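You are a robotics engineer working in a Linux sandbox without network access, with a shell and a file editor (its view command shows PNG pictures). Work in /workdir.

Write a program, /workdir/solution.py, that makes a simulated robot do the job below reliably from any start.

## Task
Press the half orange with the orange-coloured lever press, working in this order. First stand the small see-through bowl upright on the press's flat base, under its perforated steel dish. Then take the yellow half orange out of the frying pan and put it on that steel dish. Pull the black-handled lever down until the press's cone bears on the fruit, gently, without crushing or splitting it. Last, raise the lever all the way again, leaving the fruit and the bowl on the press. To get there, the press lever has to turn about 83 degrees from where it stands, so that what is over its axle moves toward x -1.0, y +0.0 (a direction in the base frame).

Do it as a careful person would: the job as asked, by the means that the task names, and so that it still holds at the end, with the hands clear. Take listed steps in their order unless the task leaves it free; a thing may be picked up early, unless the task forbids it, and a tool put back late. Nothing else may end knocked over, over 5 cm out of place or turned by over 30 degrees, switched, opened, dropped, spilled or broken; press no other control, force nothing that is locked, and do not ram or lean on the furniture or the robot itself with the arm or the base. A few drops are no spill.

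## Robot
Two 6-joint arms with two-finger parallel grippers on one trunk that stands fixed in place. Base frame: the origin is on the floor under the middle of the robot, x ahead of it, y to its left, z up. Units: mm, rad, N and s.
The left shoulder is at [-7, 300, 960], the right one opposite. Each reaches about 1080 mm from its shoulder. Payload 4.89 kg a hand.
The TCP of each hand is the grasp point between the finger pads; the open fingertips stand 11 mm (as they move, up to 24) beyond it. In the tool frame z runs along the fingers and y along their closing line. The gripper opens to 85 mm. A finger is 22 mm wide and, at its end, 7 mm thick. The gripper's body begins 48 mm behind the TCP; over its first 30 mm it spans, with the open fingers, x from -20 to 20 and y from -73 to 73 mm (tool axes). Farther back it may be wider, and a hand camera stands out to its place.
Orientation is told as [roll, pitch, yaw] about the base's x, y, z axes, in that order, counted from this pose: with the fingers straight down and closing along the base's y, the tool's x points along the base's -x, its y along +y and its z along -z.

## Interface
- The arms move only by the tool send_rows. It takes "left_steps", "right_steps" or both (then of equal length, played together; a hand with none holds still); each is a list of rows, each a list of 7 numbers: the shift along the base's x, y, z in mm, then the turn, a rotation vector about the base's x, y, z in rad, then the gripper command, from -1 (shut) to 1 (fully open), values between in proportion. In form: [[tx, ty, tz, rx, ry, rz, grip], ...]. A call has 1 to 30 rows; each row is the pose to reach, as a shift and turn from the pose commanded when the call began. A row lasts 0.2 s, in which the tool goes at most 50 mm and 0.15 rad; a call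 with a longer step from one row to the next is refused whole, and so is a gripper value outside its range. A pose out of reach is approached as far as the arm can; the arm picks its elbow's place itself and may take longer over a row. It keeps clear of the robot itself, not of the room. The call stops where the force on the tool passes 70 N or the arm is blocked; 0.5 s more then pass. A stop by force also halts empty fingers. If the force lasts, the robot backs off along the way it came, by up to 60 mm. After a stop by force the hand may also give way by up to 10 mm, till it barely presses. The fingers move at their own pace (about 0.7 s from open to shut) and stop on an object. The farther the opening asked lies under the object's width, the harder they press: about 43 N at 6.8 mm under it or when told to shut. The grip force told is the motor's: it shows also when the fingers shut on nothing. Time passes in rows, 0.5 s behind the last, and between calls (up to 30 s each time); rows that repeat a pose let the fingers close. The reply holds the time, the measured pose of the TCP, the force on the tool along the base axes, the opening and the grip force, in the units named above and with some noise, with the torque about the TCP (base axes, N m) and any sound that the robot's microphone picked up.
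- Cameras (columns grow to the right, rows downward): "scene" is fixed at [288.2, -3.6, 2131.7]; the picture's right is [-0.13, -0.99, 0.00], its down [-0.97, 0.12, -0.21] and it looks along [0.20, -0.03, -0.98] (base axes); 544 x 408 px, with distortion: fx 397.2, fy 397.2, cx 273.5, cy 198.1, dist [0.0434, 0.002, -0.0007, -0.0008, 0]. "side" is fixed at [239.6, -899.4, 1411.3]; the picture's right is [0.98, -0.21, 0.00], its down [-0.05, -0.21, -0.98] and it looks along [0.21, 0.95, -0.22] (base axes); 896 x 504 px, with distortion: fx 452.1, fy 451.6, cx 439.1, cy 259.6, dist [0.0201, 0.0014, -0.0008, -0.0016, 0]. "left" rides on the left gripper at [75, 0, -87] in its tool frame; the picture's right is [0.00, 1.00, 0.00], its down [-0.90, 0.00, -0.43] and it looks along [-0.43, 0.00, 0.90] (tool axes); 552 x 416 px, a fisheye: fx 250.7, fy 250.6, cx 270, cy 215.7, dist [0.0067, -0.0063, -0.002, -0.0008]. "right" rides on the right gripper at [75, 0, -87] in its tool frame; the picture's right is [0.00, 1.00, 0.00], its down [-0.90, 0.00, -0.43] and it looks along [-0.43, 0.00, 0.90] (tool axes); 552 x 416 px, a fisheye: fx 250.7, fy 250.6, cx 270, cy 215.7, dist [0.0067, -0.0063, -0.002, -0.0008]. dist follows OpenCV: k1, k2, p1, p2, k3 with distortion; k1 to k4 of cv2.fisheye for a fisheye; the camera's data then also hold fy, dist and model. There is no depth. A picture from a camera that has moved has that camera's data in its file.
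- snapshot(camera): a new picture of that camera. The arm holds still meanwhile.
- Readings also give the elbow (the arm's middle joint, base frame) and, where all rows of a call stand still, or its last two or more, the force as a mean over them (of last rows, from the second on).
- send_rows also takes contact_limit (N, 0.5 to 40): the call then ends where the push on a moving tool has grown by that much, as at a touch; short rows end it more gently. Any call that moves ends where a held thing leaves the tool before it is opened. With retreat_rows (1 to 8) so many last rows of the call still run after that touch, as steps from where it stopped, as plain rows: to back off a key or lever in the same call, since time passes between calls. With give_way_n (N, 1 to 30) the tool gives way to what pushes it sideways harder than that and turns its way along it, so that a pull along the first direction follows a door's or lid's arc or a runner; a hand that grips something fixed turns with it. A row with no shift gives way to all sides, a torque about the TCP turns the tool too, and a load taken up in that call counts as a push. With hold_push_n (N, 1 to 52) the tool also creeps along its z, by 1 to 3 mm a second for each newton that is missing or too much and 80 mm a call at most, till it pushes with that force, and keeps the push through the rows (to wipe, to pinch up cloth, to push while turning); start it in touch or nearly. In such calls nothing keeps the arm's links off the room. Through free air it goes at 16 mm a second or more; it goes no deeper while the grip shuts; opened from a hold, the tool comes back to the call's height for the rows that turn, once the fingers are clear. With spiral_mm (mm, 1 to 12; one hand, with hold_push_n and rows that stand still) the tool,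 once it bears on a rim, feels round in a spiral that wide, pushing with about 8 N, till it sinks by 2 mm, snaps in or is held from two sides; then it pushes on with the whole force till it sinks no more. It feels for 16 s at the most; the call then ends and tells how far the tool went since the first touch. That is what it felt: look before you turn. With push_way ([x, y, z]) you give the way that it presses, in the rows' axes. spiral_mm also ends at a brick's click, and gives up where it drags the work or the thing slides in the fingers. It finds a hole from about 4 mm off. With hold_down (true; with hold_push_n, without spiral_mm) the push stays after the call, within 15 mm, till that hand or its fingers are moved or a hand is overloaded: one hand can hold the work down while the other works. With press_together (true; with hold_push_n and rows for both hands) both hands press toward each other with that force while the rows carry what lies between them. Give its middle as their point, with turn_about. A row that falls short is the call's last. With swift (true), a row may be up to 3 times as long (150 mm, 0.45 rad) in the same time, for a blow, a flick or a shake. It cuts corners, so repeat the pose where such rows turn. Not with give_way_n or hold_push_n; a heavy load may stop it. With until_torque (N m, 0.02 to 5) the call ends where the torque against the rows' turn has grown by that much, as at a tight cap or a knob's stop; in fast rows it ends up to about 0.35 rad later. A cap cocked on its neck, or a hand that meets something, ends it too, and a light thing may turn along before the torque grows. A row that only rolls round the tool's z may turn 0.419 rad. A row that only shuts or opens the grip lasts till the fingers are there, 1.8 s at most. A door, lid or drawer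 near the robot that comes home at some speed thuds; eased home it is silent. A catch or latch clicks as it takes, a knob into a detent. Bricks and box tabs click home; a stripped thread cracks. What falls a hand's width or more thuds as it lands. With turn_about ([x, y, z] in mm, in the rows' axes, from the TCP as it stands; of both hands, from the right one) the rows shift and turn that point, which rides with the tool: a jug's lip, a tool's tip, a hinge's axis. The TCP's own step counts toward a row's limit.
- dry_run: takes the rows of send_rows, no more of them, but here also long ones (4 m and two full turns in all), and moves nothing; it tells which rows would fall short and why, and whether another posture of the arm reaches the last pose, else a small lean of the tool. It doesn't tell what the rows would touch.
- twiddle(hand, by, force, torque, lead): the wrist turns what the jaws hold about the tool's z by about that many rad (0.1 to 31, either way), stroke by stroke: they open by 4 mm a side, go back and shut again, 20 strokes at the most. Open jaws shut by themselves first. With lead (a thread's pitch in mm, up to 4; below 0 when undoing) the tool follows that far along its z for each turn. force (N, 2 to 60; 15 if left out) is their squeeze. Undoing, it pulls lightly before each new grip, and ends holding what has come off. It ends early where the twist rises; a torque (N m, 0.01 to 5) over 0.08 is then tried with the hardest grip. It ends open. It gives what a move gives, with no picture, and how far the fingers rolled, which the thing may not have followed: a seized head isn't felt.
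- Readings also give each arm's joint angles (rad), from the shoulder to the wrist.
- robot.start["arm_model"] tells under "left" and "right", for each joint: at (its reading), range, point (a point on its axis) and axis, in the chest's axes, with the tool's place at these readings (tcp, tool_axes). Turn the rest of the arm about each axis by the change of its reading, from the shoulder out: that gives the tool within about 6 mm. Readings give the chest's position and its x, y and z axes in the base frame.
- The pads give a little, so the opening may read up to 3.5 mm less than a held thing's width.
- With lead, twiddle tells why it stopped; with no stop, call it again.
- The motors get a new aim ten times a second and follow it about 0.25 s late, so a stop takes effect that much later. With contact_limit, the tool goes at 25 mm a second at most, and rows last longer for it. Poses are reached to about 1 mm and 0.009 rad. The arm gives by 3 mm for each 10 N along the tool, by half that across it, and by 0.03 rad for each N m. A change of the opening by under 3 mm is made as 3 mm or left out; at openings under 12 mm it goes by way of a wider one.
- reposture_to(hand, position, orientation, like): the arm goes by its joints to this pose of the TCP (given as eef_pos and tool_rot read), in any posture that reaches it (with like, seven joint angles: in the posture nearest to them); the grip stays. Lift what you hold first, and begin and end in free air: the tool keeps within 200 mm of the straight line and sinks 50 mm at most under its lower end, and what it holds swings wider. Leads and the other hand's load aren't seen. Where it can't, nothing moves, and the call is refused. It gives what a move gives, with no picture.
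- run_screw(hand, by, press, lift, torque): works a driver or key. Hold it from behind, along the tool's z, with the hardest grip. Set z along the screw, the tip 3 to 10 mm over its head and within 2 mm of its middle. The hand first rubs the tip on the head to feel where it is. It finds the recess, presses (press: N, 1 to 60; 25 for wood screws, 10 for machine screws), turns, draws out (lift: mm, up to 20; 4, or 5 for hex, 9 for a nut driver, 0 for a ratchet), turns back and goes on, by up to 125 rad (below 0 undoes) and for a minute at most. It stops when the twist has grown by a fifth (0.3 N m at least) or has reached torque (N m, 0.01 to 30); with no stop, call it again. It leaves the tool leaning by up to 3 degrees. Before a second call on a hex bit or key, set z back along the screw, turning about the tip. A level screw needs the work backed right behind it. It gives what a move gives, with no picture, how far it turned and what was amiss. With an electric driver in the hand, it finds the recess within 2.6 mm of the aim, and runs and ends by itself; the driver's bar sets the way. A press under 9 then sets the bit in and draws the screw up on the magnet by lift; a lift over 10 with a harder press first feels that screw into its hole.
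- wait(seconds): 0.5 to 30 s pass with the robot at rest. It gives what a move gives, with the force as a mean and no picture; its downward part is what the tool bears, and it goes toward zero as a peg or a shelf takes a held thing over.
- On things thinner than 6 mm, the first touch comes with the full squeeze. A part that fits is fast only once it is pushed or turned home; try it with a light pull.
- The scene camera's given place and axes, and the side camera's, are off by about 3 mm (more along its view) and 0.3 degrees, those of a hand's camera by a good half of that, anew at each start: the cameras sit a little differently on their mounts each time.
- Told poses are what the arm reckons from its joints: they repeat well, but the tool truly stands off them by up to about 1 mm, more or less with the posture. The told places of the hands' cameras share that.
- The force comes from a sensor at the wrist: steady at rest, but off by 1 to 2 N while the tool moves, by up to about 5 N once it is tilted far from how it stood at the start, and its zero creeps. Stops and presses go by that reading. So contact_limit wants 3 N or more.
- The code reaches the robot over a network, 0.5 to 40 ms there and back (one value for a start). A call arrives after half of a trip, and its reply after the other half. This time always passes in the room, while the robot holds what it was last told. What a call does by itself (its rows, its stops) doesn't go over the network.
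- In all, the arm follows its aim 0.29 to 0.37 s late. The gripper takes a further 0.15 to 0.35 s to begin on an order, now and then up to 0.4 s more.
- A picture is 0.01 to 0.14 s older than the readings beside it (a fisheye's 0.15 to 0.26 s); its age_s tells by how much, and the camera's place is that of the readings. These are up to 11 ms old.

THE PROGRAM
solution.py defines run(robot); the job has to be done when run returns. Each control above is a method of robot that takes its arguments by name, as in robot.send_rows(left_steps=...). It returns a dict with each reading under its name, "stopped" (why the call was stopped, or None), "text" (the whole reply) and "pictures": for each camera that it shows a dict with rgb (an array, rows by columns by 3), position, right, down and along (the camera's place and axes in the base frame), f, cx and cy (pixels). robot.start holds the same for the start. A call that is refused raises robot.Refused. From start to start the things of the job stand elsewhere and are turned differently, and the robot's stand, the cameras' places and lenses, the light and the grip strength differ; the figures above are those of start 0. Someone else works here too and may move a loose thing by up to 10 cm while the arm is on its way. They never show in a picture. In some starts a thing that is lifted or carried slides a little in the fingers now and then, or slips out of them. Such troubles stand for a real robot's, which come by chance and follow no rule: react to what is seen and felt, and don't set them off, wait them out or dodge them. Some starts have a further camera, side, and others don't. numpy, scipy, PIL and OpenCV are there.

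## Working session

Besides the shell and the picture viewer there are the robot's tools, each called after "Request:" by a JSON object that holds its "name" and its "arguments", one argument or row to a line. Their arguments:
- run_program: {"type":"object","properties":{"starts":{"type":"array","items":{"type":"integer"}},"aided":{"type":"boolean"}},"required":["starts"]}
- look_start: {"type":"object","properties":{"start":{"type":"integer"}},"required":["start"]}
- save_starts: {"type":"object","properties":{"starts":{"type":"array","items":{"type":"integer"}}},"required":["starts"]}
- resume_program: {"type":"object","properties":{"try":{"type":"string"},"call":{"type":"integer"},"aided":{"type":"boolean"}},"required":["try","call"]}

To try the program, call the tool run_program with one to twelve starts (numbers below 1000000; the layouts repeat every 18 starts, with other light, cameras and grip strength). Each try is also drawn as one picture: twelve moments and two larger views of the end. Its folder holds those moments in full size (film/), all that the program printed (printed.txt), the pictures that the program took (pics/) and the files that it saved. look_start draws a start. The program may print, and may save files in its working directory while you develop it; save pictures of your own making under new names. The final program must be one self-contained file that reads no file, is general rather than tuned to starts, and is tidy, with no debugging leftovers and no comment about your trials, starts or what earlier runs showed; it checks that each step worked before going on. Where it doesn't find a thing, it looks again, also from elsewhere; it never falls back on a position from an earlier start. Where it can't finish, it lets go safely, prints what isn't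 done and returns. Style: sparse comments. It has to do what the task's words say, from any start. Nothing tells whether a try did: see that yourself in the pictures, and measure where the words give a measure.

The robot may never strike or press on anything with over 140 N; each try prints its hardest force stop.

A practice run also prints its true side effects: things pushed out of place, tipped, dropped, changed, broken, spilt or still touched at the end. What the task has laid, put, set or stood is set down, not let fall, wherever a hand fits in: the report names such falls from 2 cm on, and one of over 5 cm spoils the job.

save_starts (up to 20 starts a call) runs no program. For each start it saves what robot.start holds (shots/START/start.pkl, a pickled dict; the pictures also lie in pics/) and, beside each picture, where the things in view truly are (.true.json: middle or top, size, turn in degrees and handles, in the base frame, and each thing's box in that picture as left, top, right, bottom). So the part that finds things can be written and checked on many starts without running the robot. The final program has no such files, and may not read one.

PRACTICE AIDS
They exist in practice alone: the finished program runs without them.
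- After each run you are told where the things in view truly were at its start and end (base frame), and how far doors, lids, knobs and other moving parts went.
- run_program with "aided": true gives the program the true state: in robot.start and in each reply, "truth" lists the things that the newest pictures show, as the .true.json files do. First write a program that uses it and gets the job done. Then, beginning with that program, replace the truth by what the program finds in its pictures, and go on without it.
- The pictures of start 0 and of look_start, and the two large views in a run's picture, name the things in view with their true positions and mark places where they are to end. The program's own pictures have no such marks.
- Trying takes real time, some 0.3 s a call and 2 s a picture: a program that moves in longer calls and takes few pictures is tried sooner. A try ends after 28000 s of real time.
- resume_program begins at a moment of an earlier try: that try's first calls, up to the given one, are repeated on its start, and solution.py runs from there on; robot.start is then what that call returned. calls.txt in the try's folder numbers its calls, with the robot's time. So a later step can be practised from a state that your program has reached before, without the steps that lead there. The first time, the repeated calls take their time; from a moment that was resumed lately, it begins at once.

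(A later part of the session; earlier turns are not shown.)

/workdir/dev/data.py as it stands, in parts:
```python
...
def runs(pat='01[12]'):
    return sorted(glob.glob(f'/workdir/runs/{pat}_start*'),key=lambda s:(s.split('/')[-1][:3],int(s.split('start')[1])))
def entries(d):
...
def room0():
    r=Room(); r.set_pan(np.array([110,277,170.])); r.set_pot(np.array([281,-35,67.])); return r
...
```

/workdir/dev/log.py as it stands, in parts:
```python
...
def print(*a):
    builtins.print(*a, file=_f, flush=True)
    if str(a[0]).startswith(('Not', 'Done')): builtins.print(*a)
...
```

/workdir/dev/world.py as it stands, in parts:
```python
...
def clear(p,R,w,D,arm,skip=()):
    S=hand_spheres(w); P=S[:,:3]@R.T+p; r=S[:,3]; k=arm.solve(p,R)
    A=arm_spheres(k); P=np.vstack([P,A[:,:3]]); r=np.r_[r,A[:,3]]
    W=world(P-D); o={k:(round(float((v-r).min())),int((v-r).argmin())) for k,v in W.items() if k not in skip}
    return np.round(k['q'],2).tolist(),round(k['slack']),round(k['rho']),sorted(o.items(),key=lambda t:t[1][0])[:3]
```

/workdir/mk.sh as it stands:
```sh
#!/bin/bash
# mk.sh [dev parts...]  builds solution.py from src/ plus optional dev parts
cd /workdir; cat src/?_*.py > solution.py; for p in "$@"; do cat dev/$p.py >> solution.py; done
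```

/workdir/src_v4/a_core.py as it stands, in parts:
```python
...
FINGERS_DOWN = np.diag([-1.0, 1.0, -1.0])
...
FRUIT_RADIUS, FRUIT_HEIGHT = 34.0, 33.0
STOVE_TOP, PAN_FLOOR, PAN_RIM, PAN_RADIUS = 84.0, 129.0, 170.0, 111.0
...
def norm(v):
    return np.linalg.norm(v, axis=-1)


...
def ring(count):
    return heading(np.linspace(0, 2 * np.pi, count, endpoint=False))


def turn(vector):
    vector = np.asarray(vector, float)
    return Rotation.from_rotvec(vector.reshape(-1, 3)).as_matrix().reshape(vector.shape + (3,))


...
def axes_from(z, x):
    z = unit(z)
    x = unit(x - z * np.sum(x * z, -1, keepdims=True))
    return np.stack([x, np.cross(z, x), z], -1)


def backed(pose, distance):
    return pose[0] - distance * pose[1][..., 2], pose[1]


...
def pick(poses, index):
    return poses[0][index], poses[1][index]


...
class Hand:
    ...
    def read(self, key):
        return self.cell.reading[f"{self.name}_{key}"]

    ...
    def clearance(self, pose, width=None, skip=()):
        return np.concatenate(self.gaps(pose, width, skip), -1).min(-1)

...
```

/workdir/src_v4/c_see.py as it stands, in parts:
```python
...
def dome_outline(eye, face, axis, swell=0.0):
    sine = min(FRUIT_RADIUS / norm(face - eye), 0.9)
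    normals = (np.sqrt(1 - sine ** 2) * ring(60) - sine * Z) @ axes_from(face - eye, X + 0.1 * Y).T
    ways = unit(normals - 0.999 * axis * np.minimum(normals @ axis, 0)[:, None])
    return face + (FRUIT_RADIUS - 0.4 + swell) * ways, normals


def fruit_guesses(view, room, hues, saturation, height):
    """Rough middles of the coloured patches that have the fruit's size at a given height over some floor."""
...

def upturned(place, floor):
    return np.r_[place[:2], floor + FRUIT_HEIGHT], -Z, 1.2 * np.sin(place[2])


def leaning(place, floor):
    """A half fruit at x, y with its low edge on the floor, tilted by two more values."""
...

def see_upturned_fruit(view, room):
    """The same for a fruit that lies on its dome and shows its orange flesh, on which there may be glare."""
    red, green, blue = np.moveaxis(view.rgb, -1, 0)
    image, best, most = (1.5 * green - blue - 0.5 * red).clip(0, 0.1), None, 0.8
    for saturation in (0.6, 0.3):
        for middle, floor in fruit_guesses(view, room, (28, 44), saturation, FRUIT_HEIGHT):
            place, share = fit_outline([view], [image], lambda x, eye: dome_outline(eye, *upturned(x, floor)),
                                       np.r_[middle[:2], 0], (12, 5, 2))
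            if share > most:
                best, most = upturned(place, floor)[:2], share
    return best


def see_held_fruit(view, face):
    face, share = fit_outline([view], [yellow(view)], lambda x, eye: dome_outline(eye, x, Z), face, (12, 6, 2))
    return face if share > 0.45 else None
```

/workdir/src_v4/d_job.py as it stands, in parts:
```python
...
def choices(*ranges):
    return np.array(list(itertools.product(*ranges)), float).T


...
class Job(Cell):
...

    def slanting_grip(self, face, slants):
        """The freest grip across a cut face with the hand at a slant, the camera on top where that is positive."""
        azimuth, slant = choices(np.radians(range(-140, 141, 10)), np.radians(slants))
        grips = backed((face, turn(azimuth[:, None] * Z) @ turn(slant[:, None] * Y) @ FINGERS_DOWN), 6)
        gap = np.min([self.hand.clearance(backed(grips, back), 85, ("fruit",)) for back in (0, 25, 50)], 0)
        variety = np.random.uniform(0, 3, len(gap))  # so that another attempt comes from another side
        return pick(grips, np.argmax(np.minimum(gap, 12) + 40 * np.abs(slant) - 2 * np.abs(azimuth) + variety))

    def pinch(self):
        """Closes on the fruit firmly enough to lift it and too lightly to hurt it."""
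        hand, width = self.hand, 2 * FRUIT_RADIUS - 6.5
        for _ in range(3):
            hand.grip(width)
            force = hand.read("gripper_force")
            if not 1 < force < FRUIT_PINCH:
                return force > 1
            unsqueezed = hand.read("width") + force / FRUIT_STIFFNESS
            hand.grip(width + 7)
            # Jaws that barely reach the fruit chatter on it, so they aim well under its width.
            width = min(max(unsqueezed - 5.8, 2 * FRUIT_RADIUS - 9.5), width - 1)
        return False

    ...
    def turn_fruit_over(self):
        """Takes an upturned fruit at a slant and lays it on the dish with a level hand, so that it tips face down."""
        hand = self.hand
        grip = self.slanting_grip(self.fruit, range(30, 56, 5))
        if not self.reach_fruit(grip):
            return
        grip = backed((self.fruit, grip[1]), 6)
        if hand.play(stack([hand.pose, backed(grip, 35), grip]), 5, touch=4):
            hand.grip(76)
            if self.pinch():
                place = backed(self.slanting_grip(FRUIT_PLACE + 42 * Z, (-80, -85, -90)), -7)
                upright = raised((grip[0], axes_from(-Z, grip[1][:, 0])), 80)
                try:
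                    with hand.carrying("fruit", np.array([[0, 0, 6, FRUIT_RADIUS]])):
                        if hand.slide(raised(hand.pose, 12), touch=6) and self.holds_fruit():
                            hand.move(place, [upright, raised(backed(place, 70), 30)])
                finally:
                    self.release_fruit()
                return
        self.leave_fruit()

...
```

```bash
cd /workdir && grep -E "SNAP|SEE" runs/069_start69/log.txt | tail -42 | cut -c1-150; cat pics.py | head -20; cat dev/t_up3.py
```

```text
  SEE pan [106.4 270.4 170. ] 1.0s
  SEE bowl [261.8  86.6  47. ] 0.8s
  SEE pan [106.4 270.4 170. ] 0.4s
  SEE upturned_fruit None 0.0s
  SEE fruit (array([107.6, 272.4, 129. ]), array([0., 0., 1.])) 0.0s
  SNAP 2 left find_fruit clear  [265.   89.3  20.4] t0 orange [109.7 276.1 142.4] t0 95.0
  SEE pan [108.6 272.3 170. ] 0.4s
  SEE upturned_fruit None 0.1s
  SEE fruit (array([109.1, 274.7, 129. ]), array([0., 0., 1.])) 0.0s
  SNAP 3 left reach_fruit clear  [265.   89.3  20.4] t0 orange [109.7 276.1 142.4] t0 95.0
  SEE pan [111.  273.1 170. ] 0.5s
  SEE upturned_fruit None 0.0s
  SEE fruit (array([108.4, 274.9, 129. ]), array([0., 0., 1.])) 0.0s
  SNAP 4 left <module> clear  [265.   89.3  20.4] t0 orange [ 52.7 292.  144.4] t150 95.0
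  SNAP 5 left <module> clear  [265.   89.3  20.4] t0 orange [ 52.7 292.  144.4] t150 95.0
  SNAP 6 left <module> clear  [265.   89.3  20.4] t0 orange [ 52.7 292.  144.4] t150 95.0
  SNAP 7 left state clear  [265.   89.3  20.4] t0 orange [ 52.7 292.  144.4] t150 95.0
  SNAP 8 left find_fruit clear  [265.   89.3  20.4] t0 orange [ 52.7 292.  144.4] t150 95.0
  SEE pan [115.7 274.6 170. ] 0.4s
  SEE upturned_fruit None 0.0s
  SEE fruit None 0.0s
  SNAP 9 left find_fruit clear  [265.   89.3  20.4] t0 orange [ 52.7 292.  144.4] t150 95.0
  SEE pan [113.9 272.  170. ] 0.5s
  SEE upturned_fruit None 0.1s
  SEE fruit None 0.0s
  SNAP 10 left find_fruit clear  [265.   89.3  20.4] t0 orange [ 52.7 292.  144.4] t150 95.0
  SEE pan None 0.6s
  SEE upturned_fruit None 0.1s
  SEE fruit None 0.0s
  SNAP 11 left find_fruit clear  [265.   89.3  20.4] t0 orange [ 52.7 292.  144.4] t150 95.0
  SEE pan None 0.5s
  SEE upturned_fruit None 0.0s
  SEE fruit None 0.2s
  SNAP 12 left find_fruit clear  [265.   89.3  20.4] t0 orange [ 52.7 292.  144.4] t150 95.0
  SEE pan None 0.5s
  SEE upturned_fruit None 0.0s
  SEE fruit None 0.0s
  SNAP 13 left find_fruit clear  [265.   89.3  20.4] t0 orange [ 52.7 292.  144.4] t150 95.0
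  SEE pan [114.1 271.8 170. ] 0.5s
  SEE upturned_fruit None 0.0s
  SEE fruit None 0.2s
  SNAP 14 left state clear  [265.   89.3  20.4] t0 orange [ 52.7 292.  144.4] t150 95.0
import sys,pickle,cv2,numpy as np
# pics.py cols scale run_start:idx,idx ...  -> v/a.jpg
c,sc=int(sys.argv[1]),float(sys.argv[2]); ims=[]
for a in sys.argv[3:]:
    r,ix=a.split(':'); r=r.replace('_','_start'); L=pickle.load(open(f'runs/{r}/log.pkl','rb'))
    for i in ix.split(','):
        im=cv2.imdecode(L[int(i)]['png'],1)[...,::-1]; im=cv2.resize(im,(int(552*sc),int(416*sc)),interpolation=cv2.INTER_AREA if sc<1 else cv2.INTER_CUBIC)
        cv2.putText(im,f"{r} {i} {L[int(i)]['who']}",(3,14),0,0.45,(0,255,255),1); ims.append(im)
while len(ims)%c: ims.append(ims[0]*0)
cv2.imwrite('v/a.jpg',np.vstack([np.hstack(ims[i:i+c]) for i in range(0,len(ims),c)]),[1,90])
exec(open('/workdir/dev/data.py').read())
room=room0(); n=0; t=time.time(); tt=0; f0=fit_outline; sh=[]; ims=[]
def fit_outline(*a):
    r=f0(*a); sh.append(round(float(r[1]),2)); return r
for d in runs('02[24]')+runs('048')+runs('052')+runs('059'):
    for l in entries(d):
        if l['who'] in ('find_fruit','take_fruit','reach_fruit','survey','find_bowl','press'):
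            sh.clear(); t=time.time(); r=see_upturned_fruit(l['view'],room); tt=max(tt,time.time()-t); n+=1
            if r is not None:
                print(l['tag'],l['who'],r[0],max(sh)); ims.append(label(np.uint8(255*rect(l['view'],r[0],70,0.7).clip(0,1)),l['tag']))
print(n,tt)
if ims: sheet(ims[:24],6)
```

```bash
cd /workdir && python pics.py 3 1 069_69:4,5,6,8,9,10; cat dev/data.py; cat dev/t_up2.py dev/t_up4.py
```

```text
import sys,glob,pickle,json,time,os
for f in sorted(glob.glob('/workdir/src/?_*.py')): exec(compile(open(f).read(),f,'exec'))
np.set_printoptions(suppress=True,precision=1,linewidth=200)
def runs(pat='01[12]'):
    return sorted(glob.glob(f'/workdir/runs/{pat}_start*'),key=lambda s:(s.split('/')[-1][:3],int(s.split('start')[1])))
def entries(d):
    L=pickle.load(open(d+'/log.pkl','rb')); dish=[l['truth']['press dish']['top'] for l in L if 'press dish' in l['truth']][0]; fr=Frame([*dish[:2],860]); out=[]
    for i,l in enumerate(L):
        if 'png' not in l: continue
        p=dict(l['pic'],rgb=cv2.imdecode(l['png'],1)); l['picture']=p; l['view']=View(p,fr); l['true_frame']=fr; l['tag']=d.split('/')[-1].replace('start','')+f':{i}'
        T=l['truth']; b=T.get('clear bowl'); o=T.get('orange half')
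        l['bowl']=b and fr.from_base(np.array(b['centre'])+23.5*Z); l['btilt']=b and b['tilt']
        l['fruit']=o and fr.from_base(np.array([*o['centre'][:2],o['foot_top_z'][0]])); l['ftilt']=o and o['tilt']; out.append(l)
    return out
def start_pics(d):
    out=[]
    for f in sorted(glob.glob(d+'/pics/000_*.png')):
        p=json.load(open(f[:-4]+'.json')); p['rgb']=cv2.imread(f)[...,::-1].copy(); p['name']=f[:-4].split('_')[-1]; out.append(p)
    return out
def room0():
    r=Room(); r.set_pan(np.array([110,277,170.])); r.set_pot(np.array([281,-35,67.])); return r
def rect(v,c,half=90,step=0.7,img=None):
    a=np.arange(-half,half,step); P=np.stack(np.meshgrid(a,-a,[0.]),-1)[:,:,0]+c; uv=v.project(P).astype(np.float32)
    return cv2.remap(v.rgb if img is None else img,uv[...,0],uv[...,1],cv2.INTER_CUBIC)
def sheet(ims,c,out='/workdir/v/a.jpg'):
    ims=list(ims)
    while len(ims)%c: ims.append(ims[0]*0)
    cv2.imwrite(out,np.vstack([np.hstack(ims[i:i+c]) for i in range(0,len(ims),c)])[...,::-1],[1,92])
def label(im,t):
    im=np.ascontiguousarray(im); cv2.putText(im,t,(2,12),0,0.4,(255,255,0),1); return im
import sys,json,pickle,glob; sys.path.insert(0,'.')
import solution as S
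from solution import *
np.set_printoptions(suppress=True,precision=2,linewidth=200)
fr=Frame((490,-110,860),0); room=Room(); room.set_pan(np.array([110,275,170.]))
f0=S.fit_outline
def f(*a):
    r=f0(*a); print('    ',r[0],round(r[1],2)); return r
S.fit_outline=f
for R in (28.5,29.5,30.5):
  S.FLESH_RADIUS=R; print('R',R)
  for n in sorted(glob.glob('runs/051_start203/pics/*_left.png'))[7:13]:
    p=json.load(open(n[:-3]+'json')); p['rgb']=cv2.imread(n)[...,::-1]
    print(n[-12:],see_upturned_fruit(View(p,fr),room))
exec(open('/workdir/dev/data.py').read())
room=room0(); f0=fit_outline; sh=[]
def fit_outline(*a):
    r=f0(*a); sh.append(round(float(r[1]),2)); return r
for d in runs(sys.argv[1]):
  for l in entries(d):
    if l['fruit'] is None or l['camera']!='left': continue
    sh.clear(); r=see_upturned_fruit(l['view'],room); up=l['ftilt']>150
    if up or r is not None: print(l['tag'],l['who'],l['ftilt'],r and (r[0]-l['fruit']).round(1),sh)
```

View /workdir/v/a.jpg

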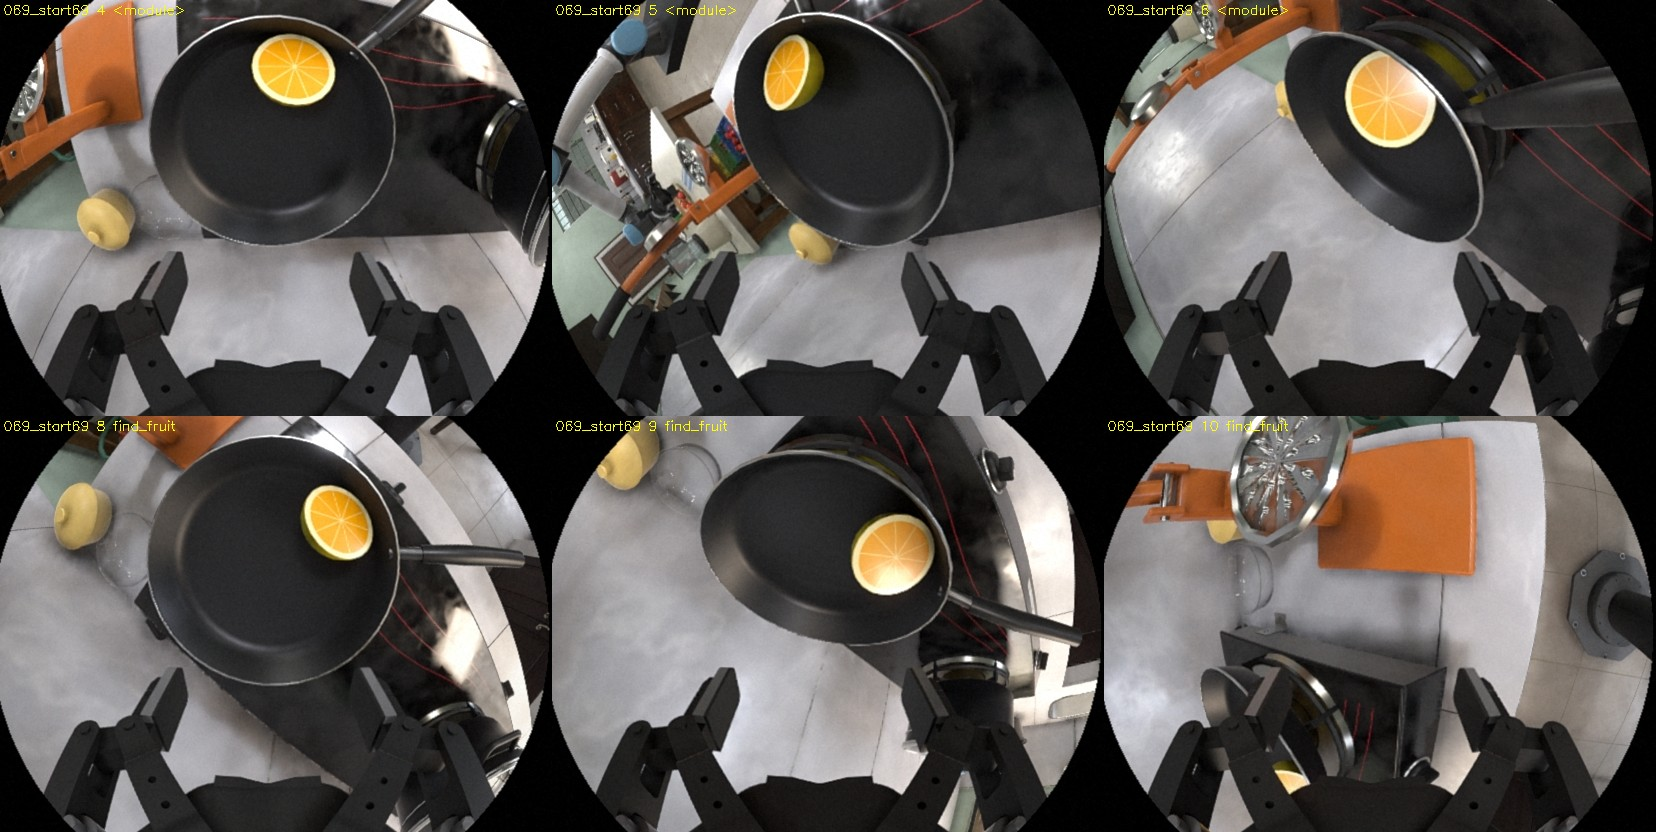

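```bash
cd /workdir && python - <<'E'
import re
p='src/c_see.py'; s=open(p).read()
s=s.replace('''def upturned(place, floor):
    return np.r_[place[:2], floor + FRUIT_HEIGHT], -Z, 1.2 * np.sin(place[2])
''','''def upturned(place, floor):
    """The same on its dome; two further values, if given, tilt it."""
    tilt = np.pad(place[3:], (0, 6 - len(place))) / FRUIT_RADIUS
    return np.r_[place[:2], floor + FRUIT_HEIGHT], -turn(tilt)[:, 2], 1.2 * np.sin(place[2])
''')
old=s[s.index('def see_upturned_fruit'):s.index('def see_held_fruit')]
new='''def see_upturned_fruit(view, room):
    """The same for a fruit that lies on its dome and shows its orange flesh, on which there may be glare."""
    red, green, blue = np.moveaxis(view.rgb, -1, 0)
    image, best, most = (1.5 * green - blue - 0.5 * red).clip(0, 0.1), None, 0.75
    tilts = [([], 0.0)] + [(16 * way[:2], 0.06) for way in ring(4)]
    guesses = [guess for pale in (0.6, 0.3) for guess in fruit_guesses(view, room, (28, 44), pale, FRUIT_HEIGHT)]
    for (tilt, doubt), (middle, floor) in itertools.product(tilts, guesses):
        place, share = fit_outline([view], [image], lambda x, eye: dome_outline(eye, *upturned(x, floor)),
                                   np.r_[middle[:2], 0, tilt], (12, 5, 2))
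        face, axis = upturned(place, floor)[:2]
        if share - doubt > most and axis[2] < -0.6 and (face - view.eye) @ axis > 0:
            best, most = (face, axis), share - doubt
    return best


'''
s=s.replace(old,new); open(p,'w').write(s)
E
cat > dev/t_up5.py <<'E'
exec(open('/workdir/dev/data.py').read())
room=room0(); f0=fit_outline; sh=[]
def fit_outline(*a):
    r=f0(*a); sh.append(round(float(r[1]),2)); return r
for pat in sys.argv[1:]:
 for d in runs(pat):
  for l in entries(d):
    if l['fruit'] is None or l['camera']!='left' or l['ftilt']<120: continue
    if norm(l['view'].eye-l['fruit'])>330: continue
    sh.clear(); t=time.time(); r=see_upturned_fruit(l['view'],room)
    print(l['tag'],l['who'],l['ftilt'],r and ((r[0]-l['fruit']).round(1),round(np.degrees(np.arccos(r[1][2]))),(r[1]*10).round(1)),sh and max(sh),len(sh),f'{time.time()-t:.1f}')
E
python dev/t_up5.py 069 060
```

```text
069_64:4 <module> 180 (array([ 0.5,  0.1, 33. ]), 180, array([ -0.,  -0., -10.])) 1.0 20 0.4
069_64:5 <module> 180 (array([ 0.7,  0. , 33. ]), 180, array([ -0.,  -0., -10.])) 1.0 20 0.4
069_64:6 <module> 180 (array([ 0.5,  0.2, 33. ]), 180, array([ -0.,  -0., -10.])) 1.0 20 0.4
069_64:7 state 180 (array([ 0.4,  0.2, 33. ]), 180, array([ -0.,  -0., -10.])) 1.0 20 0.5
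069_64:8 find_fruit 180 (array([ 0.8,  0. , 33. ]), 180, array([ -0.,  -0., -10.])) 1.0 20 0.4
069_64:9 reach_fruit 180 (array([-0.6,  0.8, 33. ]), 180, array([ -0.,  -0., -10.])) 1.0 20 0.5
069_68:4 <module> 167 (array([-1.2,  2.4, 42. ]), 180, array([ -0.,  -0., -10.])) 1.0 20 0.4
069_68:5 <module> 167 (array([-2.5,  1.4, 42. ]), 169, array([ 1.4, -1.4, -9.8])) 1.0 10 0.2
069_68:6 <module> 167 (array([-0.9,  3. , 42. ]), 168, array([ 1.6, -1.3, -9.8])) 1.0 20 0.5
069_68:7 state 167 (array([-0.4,  3.3, 42. ]), 169, array([ 1.1, -1.6, -9.8])) 1.0 20 0.5
069_68:8 find_fruit 167 (array([-1.2,  2.1, 42. ]), 180, array([ -0.,  -0., -10.])) 1.0 20 0.6
069_68:9 reach_fruit 167 (array([ 2.2, -0.8, 42. ]), 145, array([-4.7,  3.4, -8.2])) 1.0 20 0.4
069_69:4 <module> 150 (array([-8.6,  0.6, 48. ]), 148, array([ 5.3, -0.8, -8.4])) 1.0 20 0.6
069_69:5 <module> 150 (array([-9.1, -0.2, 48. ]), 151, array([ 4.8, -0.8, -8.7])) 1.0 10 0.3
069_69:6 <module> 150 None 0.78 10 0.3
069_69:7 state 150 None 0.75 10 0.3
069_69:8 find_fruit 150 (array([-7.6,  1.4, 48. ]), 149, array([ 5.1, -0.7, -8.6])) 1.0 20 0.6
069_69:9 find_fruit 150 (array([-6.8,  1.4, 48. ]), 150, array([ 4.9, -0.8, -8.7])) 0.92 10 0.3
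069_69:10 find_fruit 150 None 0.62 10 0.3
069_69:11 find_fruit 150 None [] 0 0.0
069_69:12 find_fruit 150 None 0.52 10 0.4
069_70:4 <module> 167 (array([ 2.6, -2. , 42. ]), 180, array([ -0.,  -0., -10.])) 1.0 20 0.5
069_70:5 <module> 167 (array([ 2.7, -4. , 42. ]), 167, array([-1.5,  1.7, -9.7])) 1.0 20 0.5
069_70:6 <module> 167 (array([ 5. , -3.6, 42. ]), 166, array([-1.6,  1.7, -9.7])) 1.0 10 0.3
069_70:7 state 167 (array([ 4.6, -3.2, 42. ]), 166, array([-1.6,  1.7, -9.7])) 1.0 10 0.3
069_70:8 find_fruit 167 (array([ 2.3, -1.9, 42. ]), 180, array([ -0.,  -0., -10.])) 1.0 20 0.4
069_70:9 reach_fruit 167 (array([ 3.6, -2.5, 42. ]), 167, array([-1.6,  1.7, -9.7])) 1.0 20 0.5
069_70:10 find_fruit 167 (array([ 1.6, -2.3, 42. ]), 180, array([ -0.,  -0., -10.])) 1.0 20 0.5
069_70:11 reach_fruit 167 (array([ 2.5, -2.7, 42. ]), 167, array([-1.6,  1.7, -9.7])) 1.0 20 0.5
069_70:12 find_fruit 167 (array([ 2., -2., 42.]), 180, array([ -0.,  -0., -10.])) 1.0 20 0.5
069_70:13 reach_fruit 167 (array([ 4.5,  4.7, 42. ]), 128, array([-3.4, -7.1, -6.2])) 1.0 20 0.5
069_70:14 find_fruit 167 (array([ 1.7, -1.2, 42. ]), 180, array([ -0.,  -0., -10.])) 1.0 20 0.6
069_70:15 reach_fruit 167 (array([ 1.7, -2.6, 42. ]), 168, array([-1.4,  1.6, -9.8])) 1.0 20 0.6
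069_70:16 find_fruit 167 (array([ 0.5, -1.2, 42. ]), 180, array([ -0.,  -0., -10.])) 1.0 30 0.9
069_70:17 reach_fruit 167 (array([ 2.3, -2.5, 42. ]), 167, array([-1.5,  1.8, -9.7])) 1.0 20 0.5
069_70:18 find_fruit 167 (array([ 2.1, -2.2, 42. ]), 180, array([ -0.,  -0., -10.])) 1.0 20 0.6
069_70:19 reach_fruit 167 (array([ 2.5, -2.6, 42. ]), 167, array([-1.5,  1.7, -9.7])) 1.0 20 0.5
060_64:4 <module> 180 (array([ 0.2, -0. , 33. ]), 180, array([ -0.,  -0., -10.])) 1.0 20 0.5
060_64:5 <module> 180 (array([ 0.6,  1. , 33. ]), 180, array([ -0.,  -0., -10.])) 1.0 20 0.5
060_64:6 <module> 180 (array([-0. ,  0.8, 33. ]), 180, array([ -0.,  -0., -10.])) 1.0 20 0.6
060_64:7 state 180 (array([ 0.1,  0.8, 33. ]), 180, array([ -0.,  -0., -10.])) 1.0 20 0.5
060_64:8 find_fruit 180 (array([ 0.1,  0.5, 33. ]), 180, array([ -0.,  -0., -10.])) 1.0 20 0.4
060_64:9 reach_fruit 180 (array([-1.5,  0.8, 33. ]), 180, array([ -0.,  -0., -10.])) 1.0 20 0.5
060_67:4 <module> 180 (array([ 0.4,  1.5, 33. ]), 180, array([ -0.,  -0., -10.])) 1.0 20 0.5
060_67:5 <module> 180 (array([ 2.6,  0.2, 33. ]), 180, array([ -0.,  -0., -10.])) 1.0 20 0.5
060_67:6 <module> 180 (array([ 1.5,  2.8, 33. ]), 180, array([ -0.,  -0., -10.])) 1.0 20 0.5
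060_67:7 state 180 (array([ 1.4,  2.6, 33. ]), 180, array([ -0.,  -0., -10.])) 1.0 20 0.5
060_67:8 find_fruit 180 (array([ 0.3,  1.1, 33. ]), 180, array([ -0.,  -0., -10.])) 1.0 20 0.5
060_67:9 reach_fruit 180 (array([-1.1,  0.9, 33. ]), 180, array([ -0.,  -0., -10.])) 0.88 10 0.4
060_67:10 find_fruit 180 (array([ 0.9,  1.4, 33. ]), 180, array([ -0.,  -0., -10.])) 1.0 20 0.4
060_67:11 reach_fruit 180 (array([-0.2,  0.5, 33. ]), 180, array([ -0.,  -0., -10.])) 1.0 10 0.2
060_68:4 <module> 180 (array([ 0. ,  0.8, 33. ]), 180, array([ -0.,  -0., -10.])) 1.0 20 0.5
060_68:5 <module> 180 (array([-0.6, -0.8, 33. ]), 180, array([ -0.,  -0., -10.])) 1.0 20 0.5
060_68:6 <module> 180 (array([ 0.9,  0.5, 33. ]), 180, array([ -0.,  -0., -10.])) 1.0 20 0.5
060_68:7 state 180 (array([ 1. ,  0.5, 33. ]), 180, array([ -0.,  -0., -10.])) 1.0 20 0.5
060_68:8 find_fruit 180 (array([-0.2,  0.5, 33. ]), 180, array([ -0.,  -0., -10.])) 1.0 20 0.5
060_68:9 reach_fruit 180 (array([-1.4,  0.4, 33. ]), 180, array([ -0.,  -0., -10.])) 0.97 20 0.6
```

```bash
cd /workdir && awk '/SNAP 8 /{f=1} f' runs/069_start70/log.txt | grep -vE "SEE pan|look_at" | cut -c1-175 | head -48; time python dev/t_up3.py
```

```text
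  SNAP 8 left find_fruit clear  [265.2  87.6  20. ] t0 orange [ 58.3 289.7 143. ] t167 95.0
  SEE upturned_fruit (array([ 61. , 287.8, 162. ]), array([-0., -0., -1.])) 0.1s
 85 l grip<reach_fruit<turn_fruit_over<place_fruit 3 [139.8 322.9 273.9] w 85.1 0.0 F [ 0.3  0.2 -0.4] 
  PLAN [ 87.9 319.8 191.3] 11.5 mid 32.0 len 205 top 274 0.0s
 87 l follow<move<reach_fruit 7 [ 98.8 320.7 214.8] w 85.1 0.1 F [ 1.5 -0.3  1.3] 
 89 l follow<move<reach_fruit 6 [ 88.  319.4 190.7] w 85.1 0.1 F [ 2.4 -1.2  0.6] 
  SNAP 9 left reach_fruit clear  [265.2  87.6  20. ] t0 orange [ 58.3 289.7 143. ] t167 95.0
  SEE upturned_fruit None 0.1s
  SEE fruit None 0.0s
  PLAN [ 98.1 343.6 308. ] 11.6 mid 31.9 len 210 top 308 0.0s
  SNAP 10 left find_fruit clear  [265.2  87.6  20. ] t0 orange [ 58.3 289.7 143. ] t167 95.0
  SEE upturned_fruit (array([ 59.8, 287.6, 162. ]), array([-0., -0., -1.])) 0.1s
 95 l grip<reach_fruit<turn_fruit_over<place_fruit 3 [ 97.9 343.2 308. ] w 85.1 0.1 F [ 0.8  0.3 -0.1] 
  PLAN [ 89.7 312.7 194.8] 6.0 mid 25.3 len 195 top 308 0.0s
 97 l follow<move<reach_fruit 7 [ 89.4 318.4 217.7] w 85.1 0.1 F [ 1.3 -0.6  1.4] 
 99 l follow<move<reach_fruit 5 [ 89.5 312.7 194.4] w 85.1 0.0 F [ 1.8 -0.   0.6] 
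  SNAP 11 left reach_fruit clear  [265.2  87.6  20. ] t0 orange [ 58.3 289.7 143. ] t167 95.0
  SEE upturned_fruit None 0.1s
  SEE fruit None 0.0s
  PLAN [103.8 345.1 305.1] 7.0 mid 22.8 len 185 top 305 0.0s
  SNAP 12 left find_fruit clear  [265.2  87.6  20. ] t0 orange [ 58.3 289.7 143. ] t167 95.0
  SEE upturned_fruit (array([ 60.3, 288. , 162. ]), array([-0., -0., -1.])) 0.1s
 105 l grip<reach_fruit<turn_fruit_over<place_fruit 3 [104.1 344.4 305.3] w 85.1 0.0 F [ 0.4 -0.1 -0.4] 
  PLAN [ 87.2 320.  191.3] 11.3 mid 32.2 len 200 top 305 0.0s
 108 l follow<move<reach_fruit 7 [ 90.7 325.1 219.9] w 85.1 0.1 F [ 1.8 -1.1  0.9] 
 110 l follow<move<reach_fruit 6 [ 86.9 320.5 191.2] w 85.1 0.1 F [ 1.7 -1.2  1.7] 
  SNAP 13 left reach_fruit clear  [265.2  87.6  20. ] t0 orange [ 58.3 289.7 143. ] t167 95.0
  SEE upturned_fruit None 0.1s
  SEE fruit None 0.0s
  PLAN [104.4 345.5 305.1] 10.9 mid 32.0 len 200 top 305 0.0s
  SNAP 14 left find_fruit clear  [265.2  87.6  20. ] t0 orange [ 58.3 289.7 143. ] t167 95.0
  SEE upturned_fruit (array([ 60. , 288.8, 162. ]), array([-0., -0., -1.])) 0.1s
 116 l grip<reach_fruit<turn_fruit_over<place_fruit 3 [104.3 345.9 306.2] w 85.1 0.1 F [ 0.2 -0.4 -0.3] 
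  PLAN [ 45.7 328.  191.3] 6.1 mid 35.9 len 300 top 306 0.0s
 119 l follow<move<reach_fruit 10 [ 52.8 329.6 220. ] w 85.1 0.0 F [ 1.1 -0.4  0.5] 
 121 l follow<move<reach_fruit 6 [ 46.  328.1 191.3] w 85.1 0.0 F [0.8 0.3 0.1] 
  SNAP 15 left reach_fruit clear  [265.2  87.6  20. ] t0 orange [ 58.3 289.7 143. ] t167 95.0
  SEE upturned_fruit None 0.1s
  SEE fruit None 0.0s
  PLAN [ 60.  364.5 303.2] 6.1 mid 31.6 len 205 top 303 0.0s
  SNAP 16 left find_fruit clear  [265.2  87.6  20. ] t0 orange [ 58.3 289.7 143. ] t167 95.0
  SEE upturned_fruit (array([ 58.8, 288.8, 162. ]), array([-0., -0., -1.])) 0.1s
 128 l grip<reach_fruit<turn_fruit_over<place_fruit 3 [ 59.8 365.  303.5] w 85.1 0.1 F [0.7 0.  0. ] 
  PLAN [ 85.6 320.8 191.3] 11.3 mid 36.1 len 240 top 304 0.0s
 130 l follow<move<reach_fruit 8 [ 83.5 328.8 216.9] w 85.1 0.1 F [ 1.3 -0.4  1.3] 
 132 l follow<move<reach_fruit 6 [ 85.9 320.8 191.2] w 85.1 0.1 F [ 2.  -1.3  1.2] 
  SNAP 17 left reach_fruit clear  [265.2  87.6  20. ] t0 orange [ 58.3 289.7 143. ] t167 95.0
  SEE upturned_fruit None 0.1s
022_22:12 find_fruit [340.1  -0.9  33. ] 0.83
022_24:24 find_fruit [346.    3.2  33. ] 0.88
022_26:12 find_fruit [341.2  -6.5  33. ] 0.82
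022_26:16 find_fruit [343.4  -3.9  33. ] 0.85
024_31:12 find_fruit [242.9 -76.7  33. ] 0.85
024_38:10 find_fruit [244.2 -92.   33. ] 0.82
024_39:12 find_fruit [344.7  -1.2  33. ] 0.83
048_42:16 find_fruit [332.4   0.4  33. ] 0.82
048_46:12 find_fruit [342.1  -4.3  33. ] 0.88
048_47:12 find_fruit [329.1  -3.5  33. ] 0.83
048_49:8 find_fruit [260.9 -80.3  33. ] 0.82
048_49:12 find_fruit [252.8 -78.4  33. ] 0.85
454 1.1430473327636719
real	1m25.447s
user	1m24.768s
sys	0m0.920s
```

```bash
cd /workdir && python - <<'E'
p='src/c_see.py'; s=open(p).read()
old=s[s.index('def see_upturned_fruit'):s.index('def see_held_fruit')]
new='''def see_upturned_fruit(view, room):
    """The same for a fruit that lies on its dome and shows its orange flesh, on which there may be glare."""
    red, green, blue = np.moveaxis(view.rgb, -1, 0)
    image, best, most = (1.5 * green - blue - 0.5 * red).clip(0, 0.1), None, 0.8
    for saturation in (0.6, 0.3):
        for middle, floor in fruit_guesses(view, room, (28, 44), saturation, FRUIT_HEIGHT):
            for tilt, doubt in [([], 0.0)] + [(16 * way[:2], 0.06) for way in ring(4) if floor == PAN_FLOOR]:
                place, share = fit_outline([view], [image], lambda x, eye: dome_outline(eye, *upturned(x, floor)),
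                                           np.r_[middle[:2], 0, tilt], (12, 5, 2))
                face, axis = upturned(place, floor)[:2]
                if share - doubt > most and axis[2] < -0.6 and (face - view.eye) @ axis > 0:
                    best, most = (face, axis), share - doubt
    return best


'''
s=s.replace(old,new); open(p,'w').write(s)
p='src/d_job.py'; s=open(p).read()
old=s[s.index('    def slanting_grip'):s.index('    def pinch')]
new='''    def slanting_grip(self, face, slants, down=-Z):
        """The freest grip across a cut face with the hand at a slant, the camera on top where that is positive."""
        azimuth, slant = choices(np.radians(range(-140, 141, 10)), np.radians(slants))
        axes = turn(-azimuth[:, None] * down) @ axes_from(down, -X) @ turn(slant[:, None] * Y)
        grips = backed((face, axes), 6)
        gap = np.min([self.hand.clearance(backed(grips, back), 85, ("fruit",)) for back in (0, 25, 50)], 0)
        variety = np.random.uniform(0, 3, len(gap))  # so that another attempt comes from another side
        return pick(grips, np.argmax(np.minimum(gap, 12) + 40 * np.abs(slant) - 2 * np.abs(azimuth) + variety))

'''
s=s.replace(old,new)
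s=s.replace("self.slanting_grip(self.fruit, range(30, 56, 5))","self.slanting_grip(self.fruit, range(30, 56, 5), self.dome)")
open(p,'w').write(s)
E
python - <<'E'
exec(open('/workdir/dev/data.py').read())
az=np.radians([20.]); sl=np.radians([50.])
a=turn(az[:, None] * Z) @ turn(sl[:, None] * Y) @ FINGERS_DOWN
b=turn(-az[:, None] * -Z) @ axes_from(-Z, -X) @ turn(sl[:, None] * Y)
print(np.abs(a-b).max())
E
python dev/t_up3.py; python dev/t_up5.py 069 | grep -E "069_(69|70)" | cut -c1-120; sed -n '/def turn_fruit_over/,/self.leave_fruit/p' src/d_job.py
```

```text
0.0
454 0.19815874099731445
069_69:4 <module> 150 (array([-8.6,  0.6, 48. ]), 148, array([ 5.3, -0.8, -8.4])) 1.0 20 0.5
069_69:5 <module> 150 (array([-9.1, -0.2, 48. ]), 151, array([ 4.8, -0.8, -8.7])) 1.0 10 0.3
069_69:6 <module> 150 None 0.78 10 0.3
069_69:7 state 150 None 0.75 10 0.3
069_69:8 find_fruit 150 (array([-7.6,  1.4, 48. ]), 149, array([ 5.1, -0.7, -8.6])) 1.0 20 0.5
069_69:9 find_fruit 150 (array([-6.8,  1.4, 48. ]), 150, array([ 4.9, -0.8, -8.7])) 0.92 10 0.3
069_69:10 find_fruit 150 None 0.43 2 0.1
069_69:11 find_fruit 150 None [] 0 0.0
069_69:12 find_fruit 150 None 0.52 10 0.3
069_70:4 <module> 167 (array([ 2.6, -2. , 42. ]), 180, array([ -0.,  -0., -10.])) 1.0 20 0.5
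069_70:5 <module> 167 (array([ 2.7, -4. , 42. ]), 167, array([-1.5,  1.7, -9.7])) 1.0 20 0.5
069_70:6 <module> 167 (array([ 5. , -3.6, 42. ]), 166, array([-1.6,  1.7, -9.7])) 1.0 10 0.3
069_70:7 state 167 (array([ 4.6, -3.2, 42. ]), 166, array([-1.6,  1.7, -9.7])) 1.0 10 0.3
069_70:8 find_fruit 167 (array([ 2.3, -1.9, 42. ]), 180, array([ -0.,  -0., -10.])) 1.0 20 0.4
069_70:9 reach_fruit 167 (array([ 3.6, -2.5, 42. ]), 167, array([-1.6,  1.7, -9.7])) 1.0 20 0.4
069_70:10 find_fruit 167 (array([ 1.6, -2.3, 42. ]), 180, array([ -0.,  -0., -10.])) 1.0 20 0.5
069_70:11 reach_fruit 167 (array([ 2.5, -2.7, 42. ]), 167, array([-1.6,  1.7, -9.7])) 1.0 20 0.4
069_70:12 find_fruit 167 (array([ 2., -2., 42.]), 180, array([ -0.,  -0., -10.])) 1.0 20 0.5
069_70:13 reach_fruit 167 (array([ 4.5,  4.7, 42. ]), 128, array([-3.4, -7.1, -6.2])) 1.0 20 0.5
069_70:14 find_fruit 167 (array([ 1.7, -1.2, 42. ]), 180, array([ -0.,  -0., -10.])) 1.0 20 0.6
069_70:15 reach_fruit 167 (array([ 1.7, -2.6, 42. ]), 168, array([-1.4,  1.6, -9.8])) 1.0 20 0.5
069_70:16 find_fruit 167 (array([ 0.5, -1.2, 42. ]), 180, array([ -0.,  -0., -10.])) 1.0 22 0.7
069_70:17 reach_fruit 167 (array([ 2.3, -2.5, 42. ]), 167, array([-1.5,  1.8, -9.7])) 1.0 20 0.5
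069_70:18 find_fruit 167 (array([ 2.1, -2.2, 42. ]), 180, array([ -0.,  -0., -10.])) 1.0 20 0.5
069_70:19 reach_fruit 167 (array([ 2.5, -2.6, 42. ]), 167, array([-1.5,  1.7, -9.7])) 1.0 20 0.5
    def turn_fruit_over(self):
        """Takes an upturned fruit at a slant and lays it on the dish with a level hand, so that it tips face down."""
        hand = self.hand
        grip = self.slanting_grip(self.fruit, range(30, 56, 5), self.dome)
        if not self.reach_fruit(grip):
            return
        grip = backed((self.fruit, grip[1]), 6)
        if hand.play(stack([hand.pose, backed(grip, 35), grip]), 5, touch=4):
            hand.grip(76)
            if self.pinch():
                place = backed(self.slanting_grip(FRUIT_PLACE + 42 * Z, (-80, -85, -90)), -7)
                upright = raised((grip[0], axes_from(-Z, grip[1][:, 0])), 80)
                try:
                    with hand.carrying("fruit", np.array([[0, 0, 6, FRUIT_RADIUS]])):
                        if hand.slide(raised(hand.pose, 12), touch=6) and self.holds_fruit():
                            hand.move(place, [upright, raised(backed(place, 70), 30)])
                finally:
                    self.release_fruit()
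                return
        self.leave_fruit()
```

```bash
cd /workdir && ./mk.sh log e10
```

```text
(no output)
```

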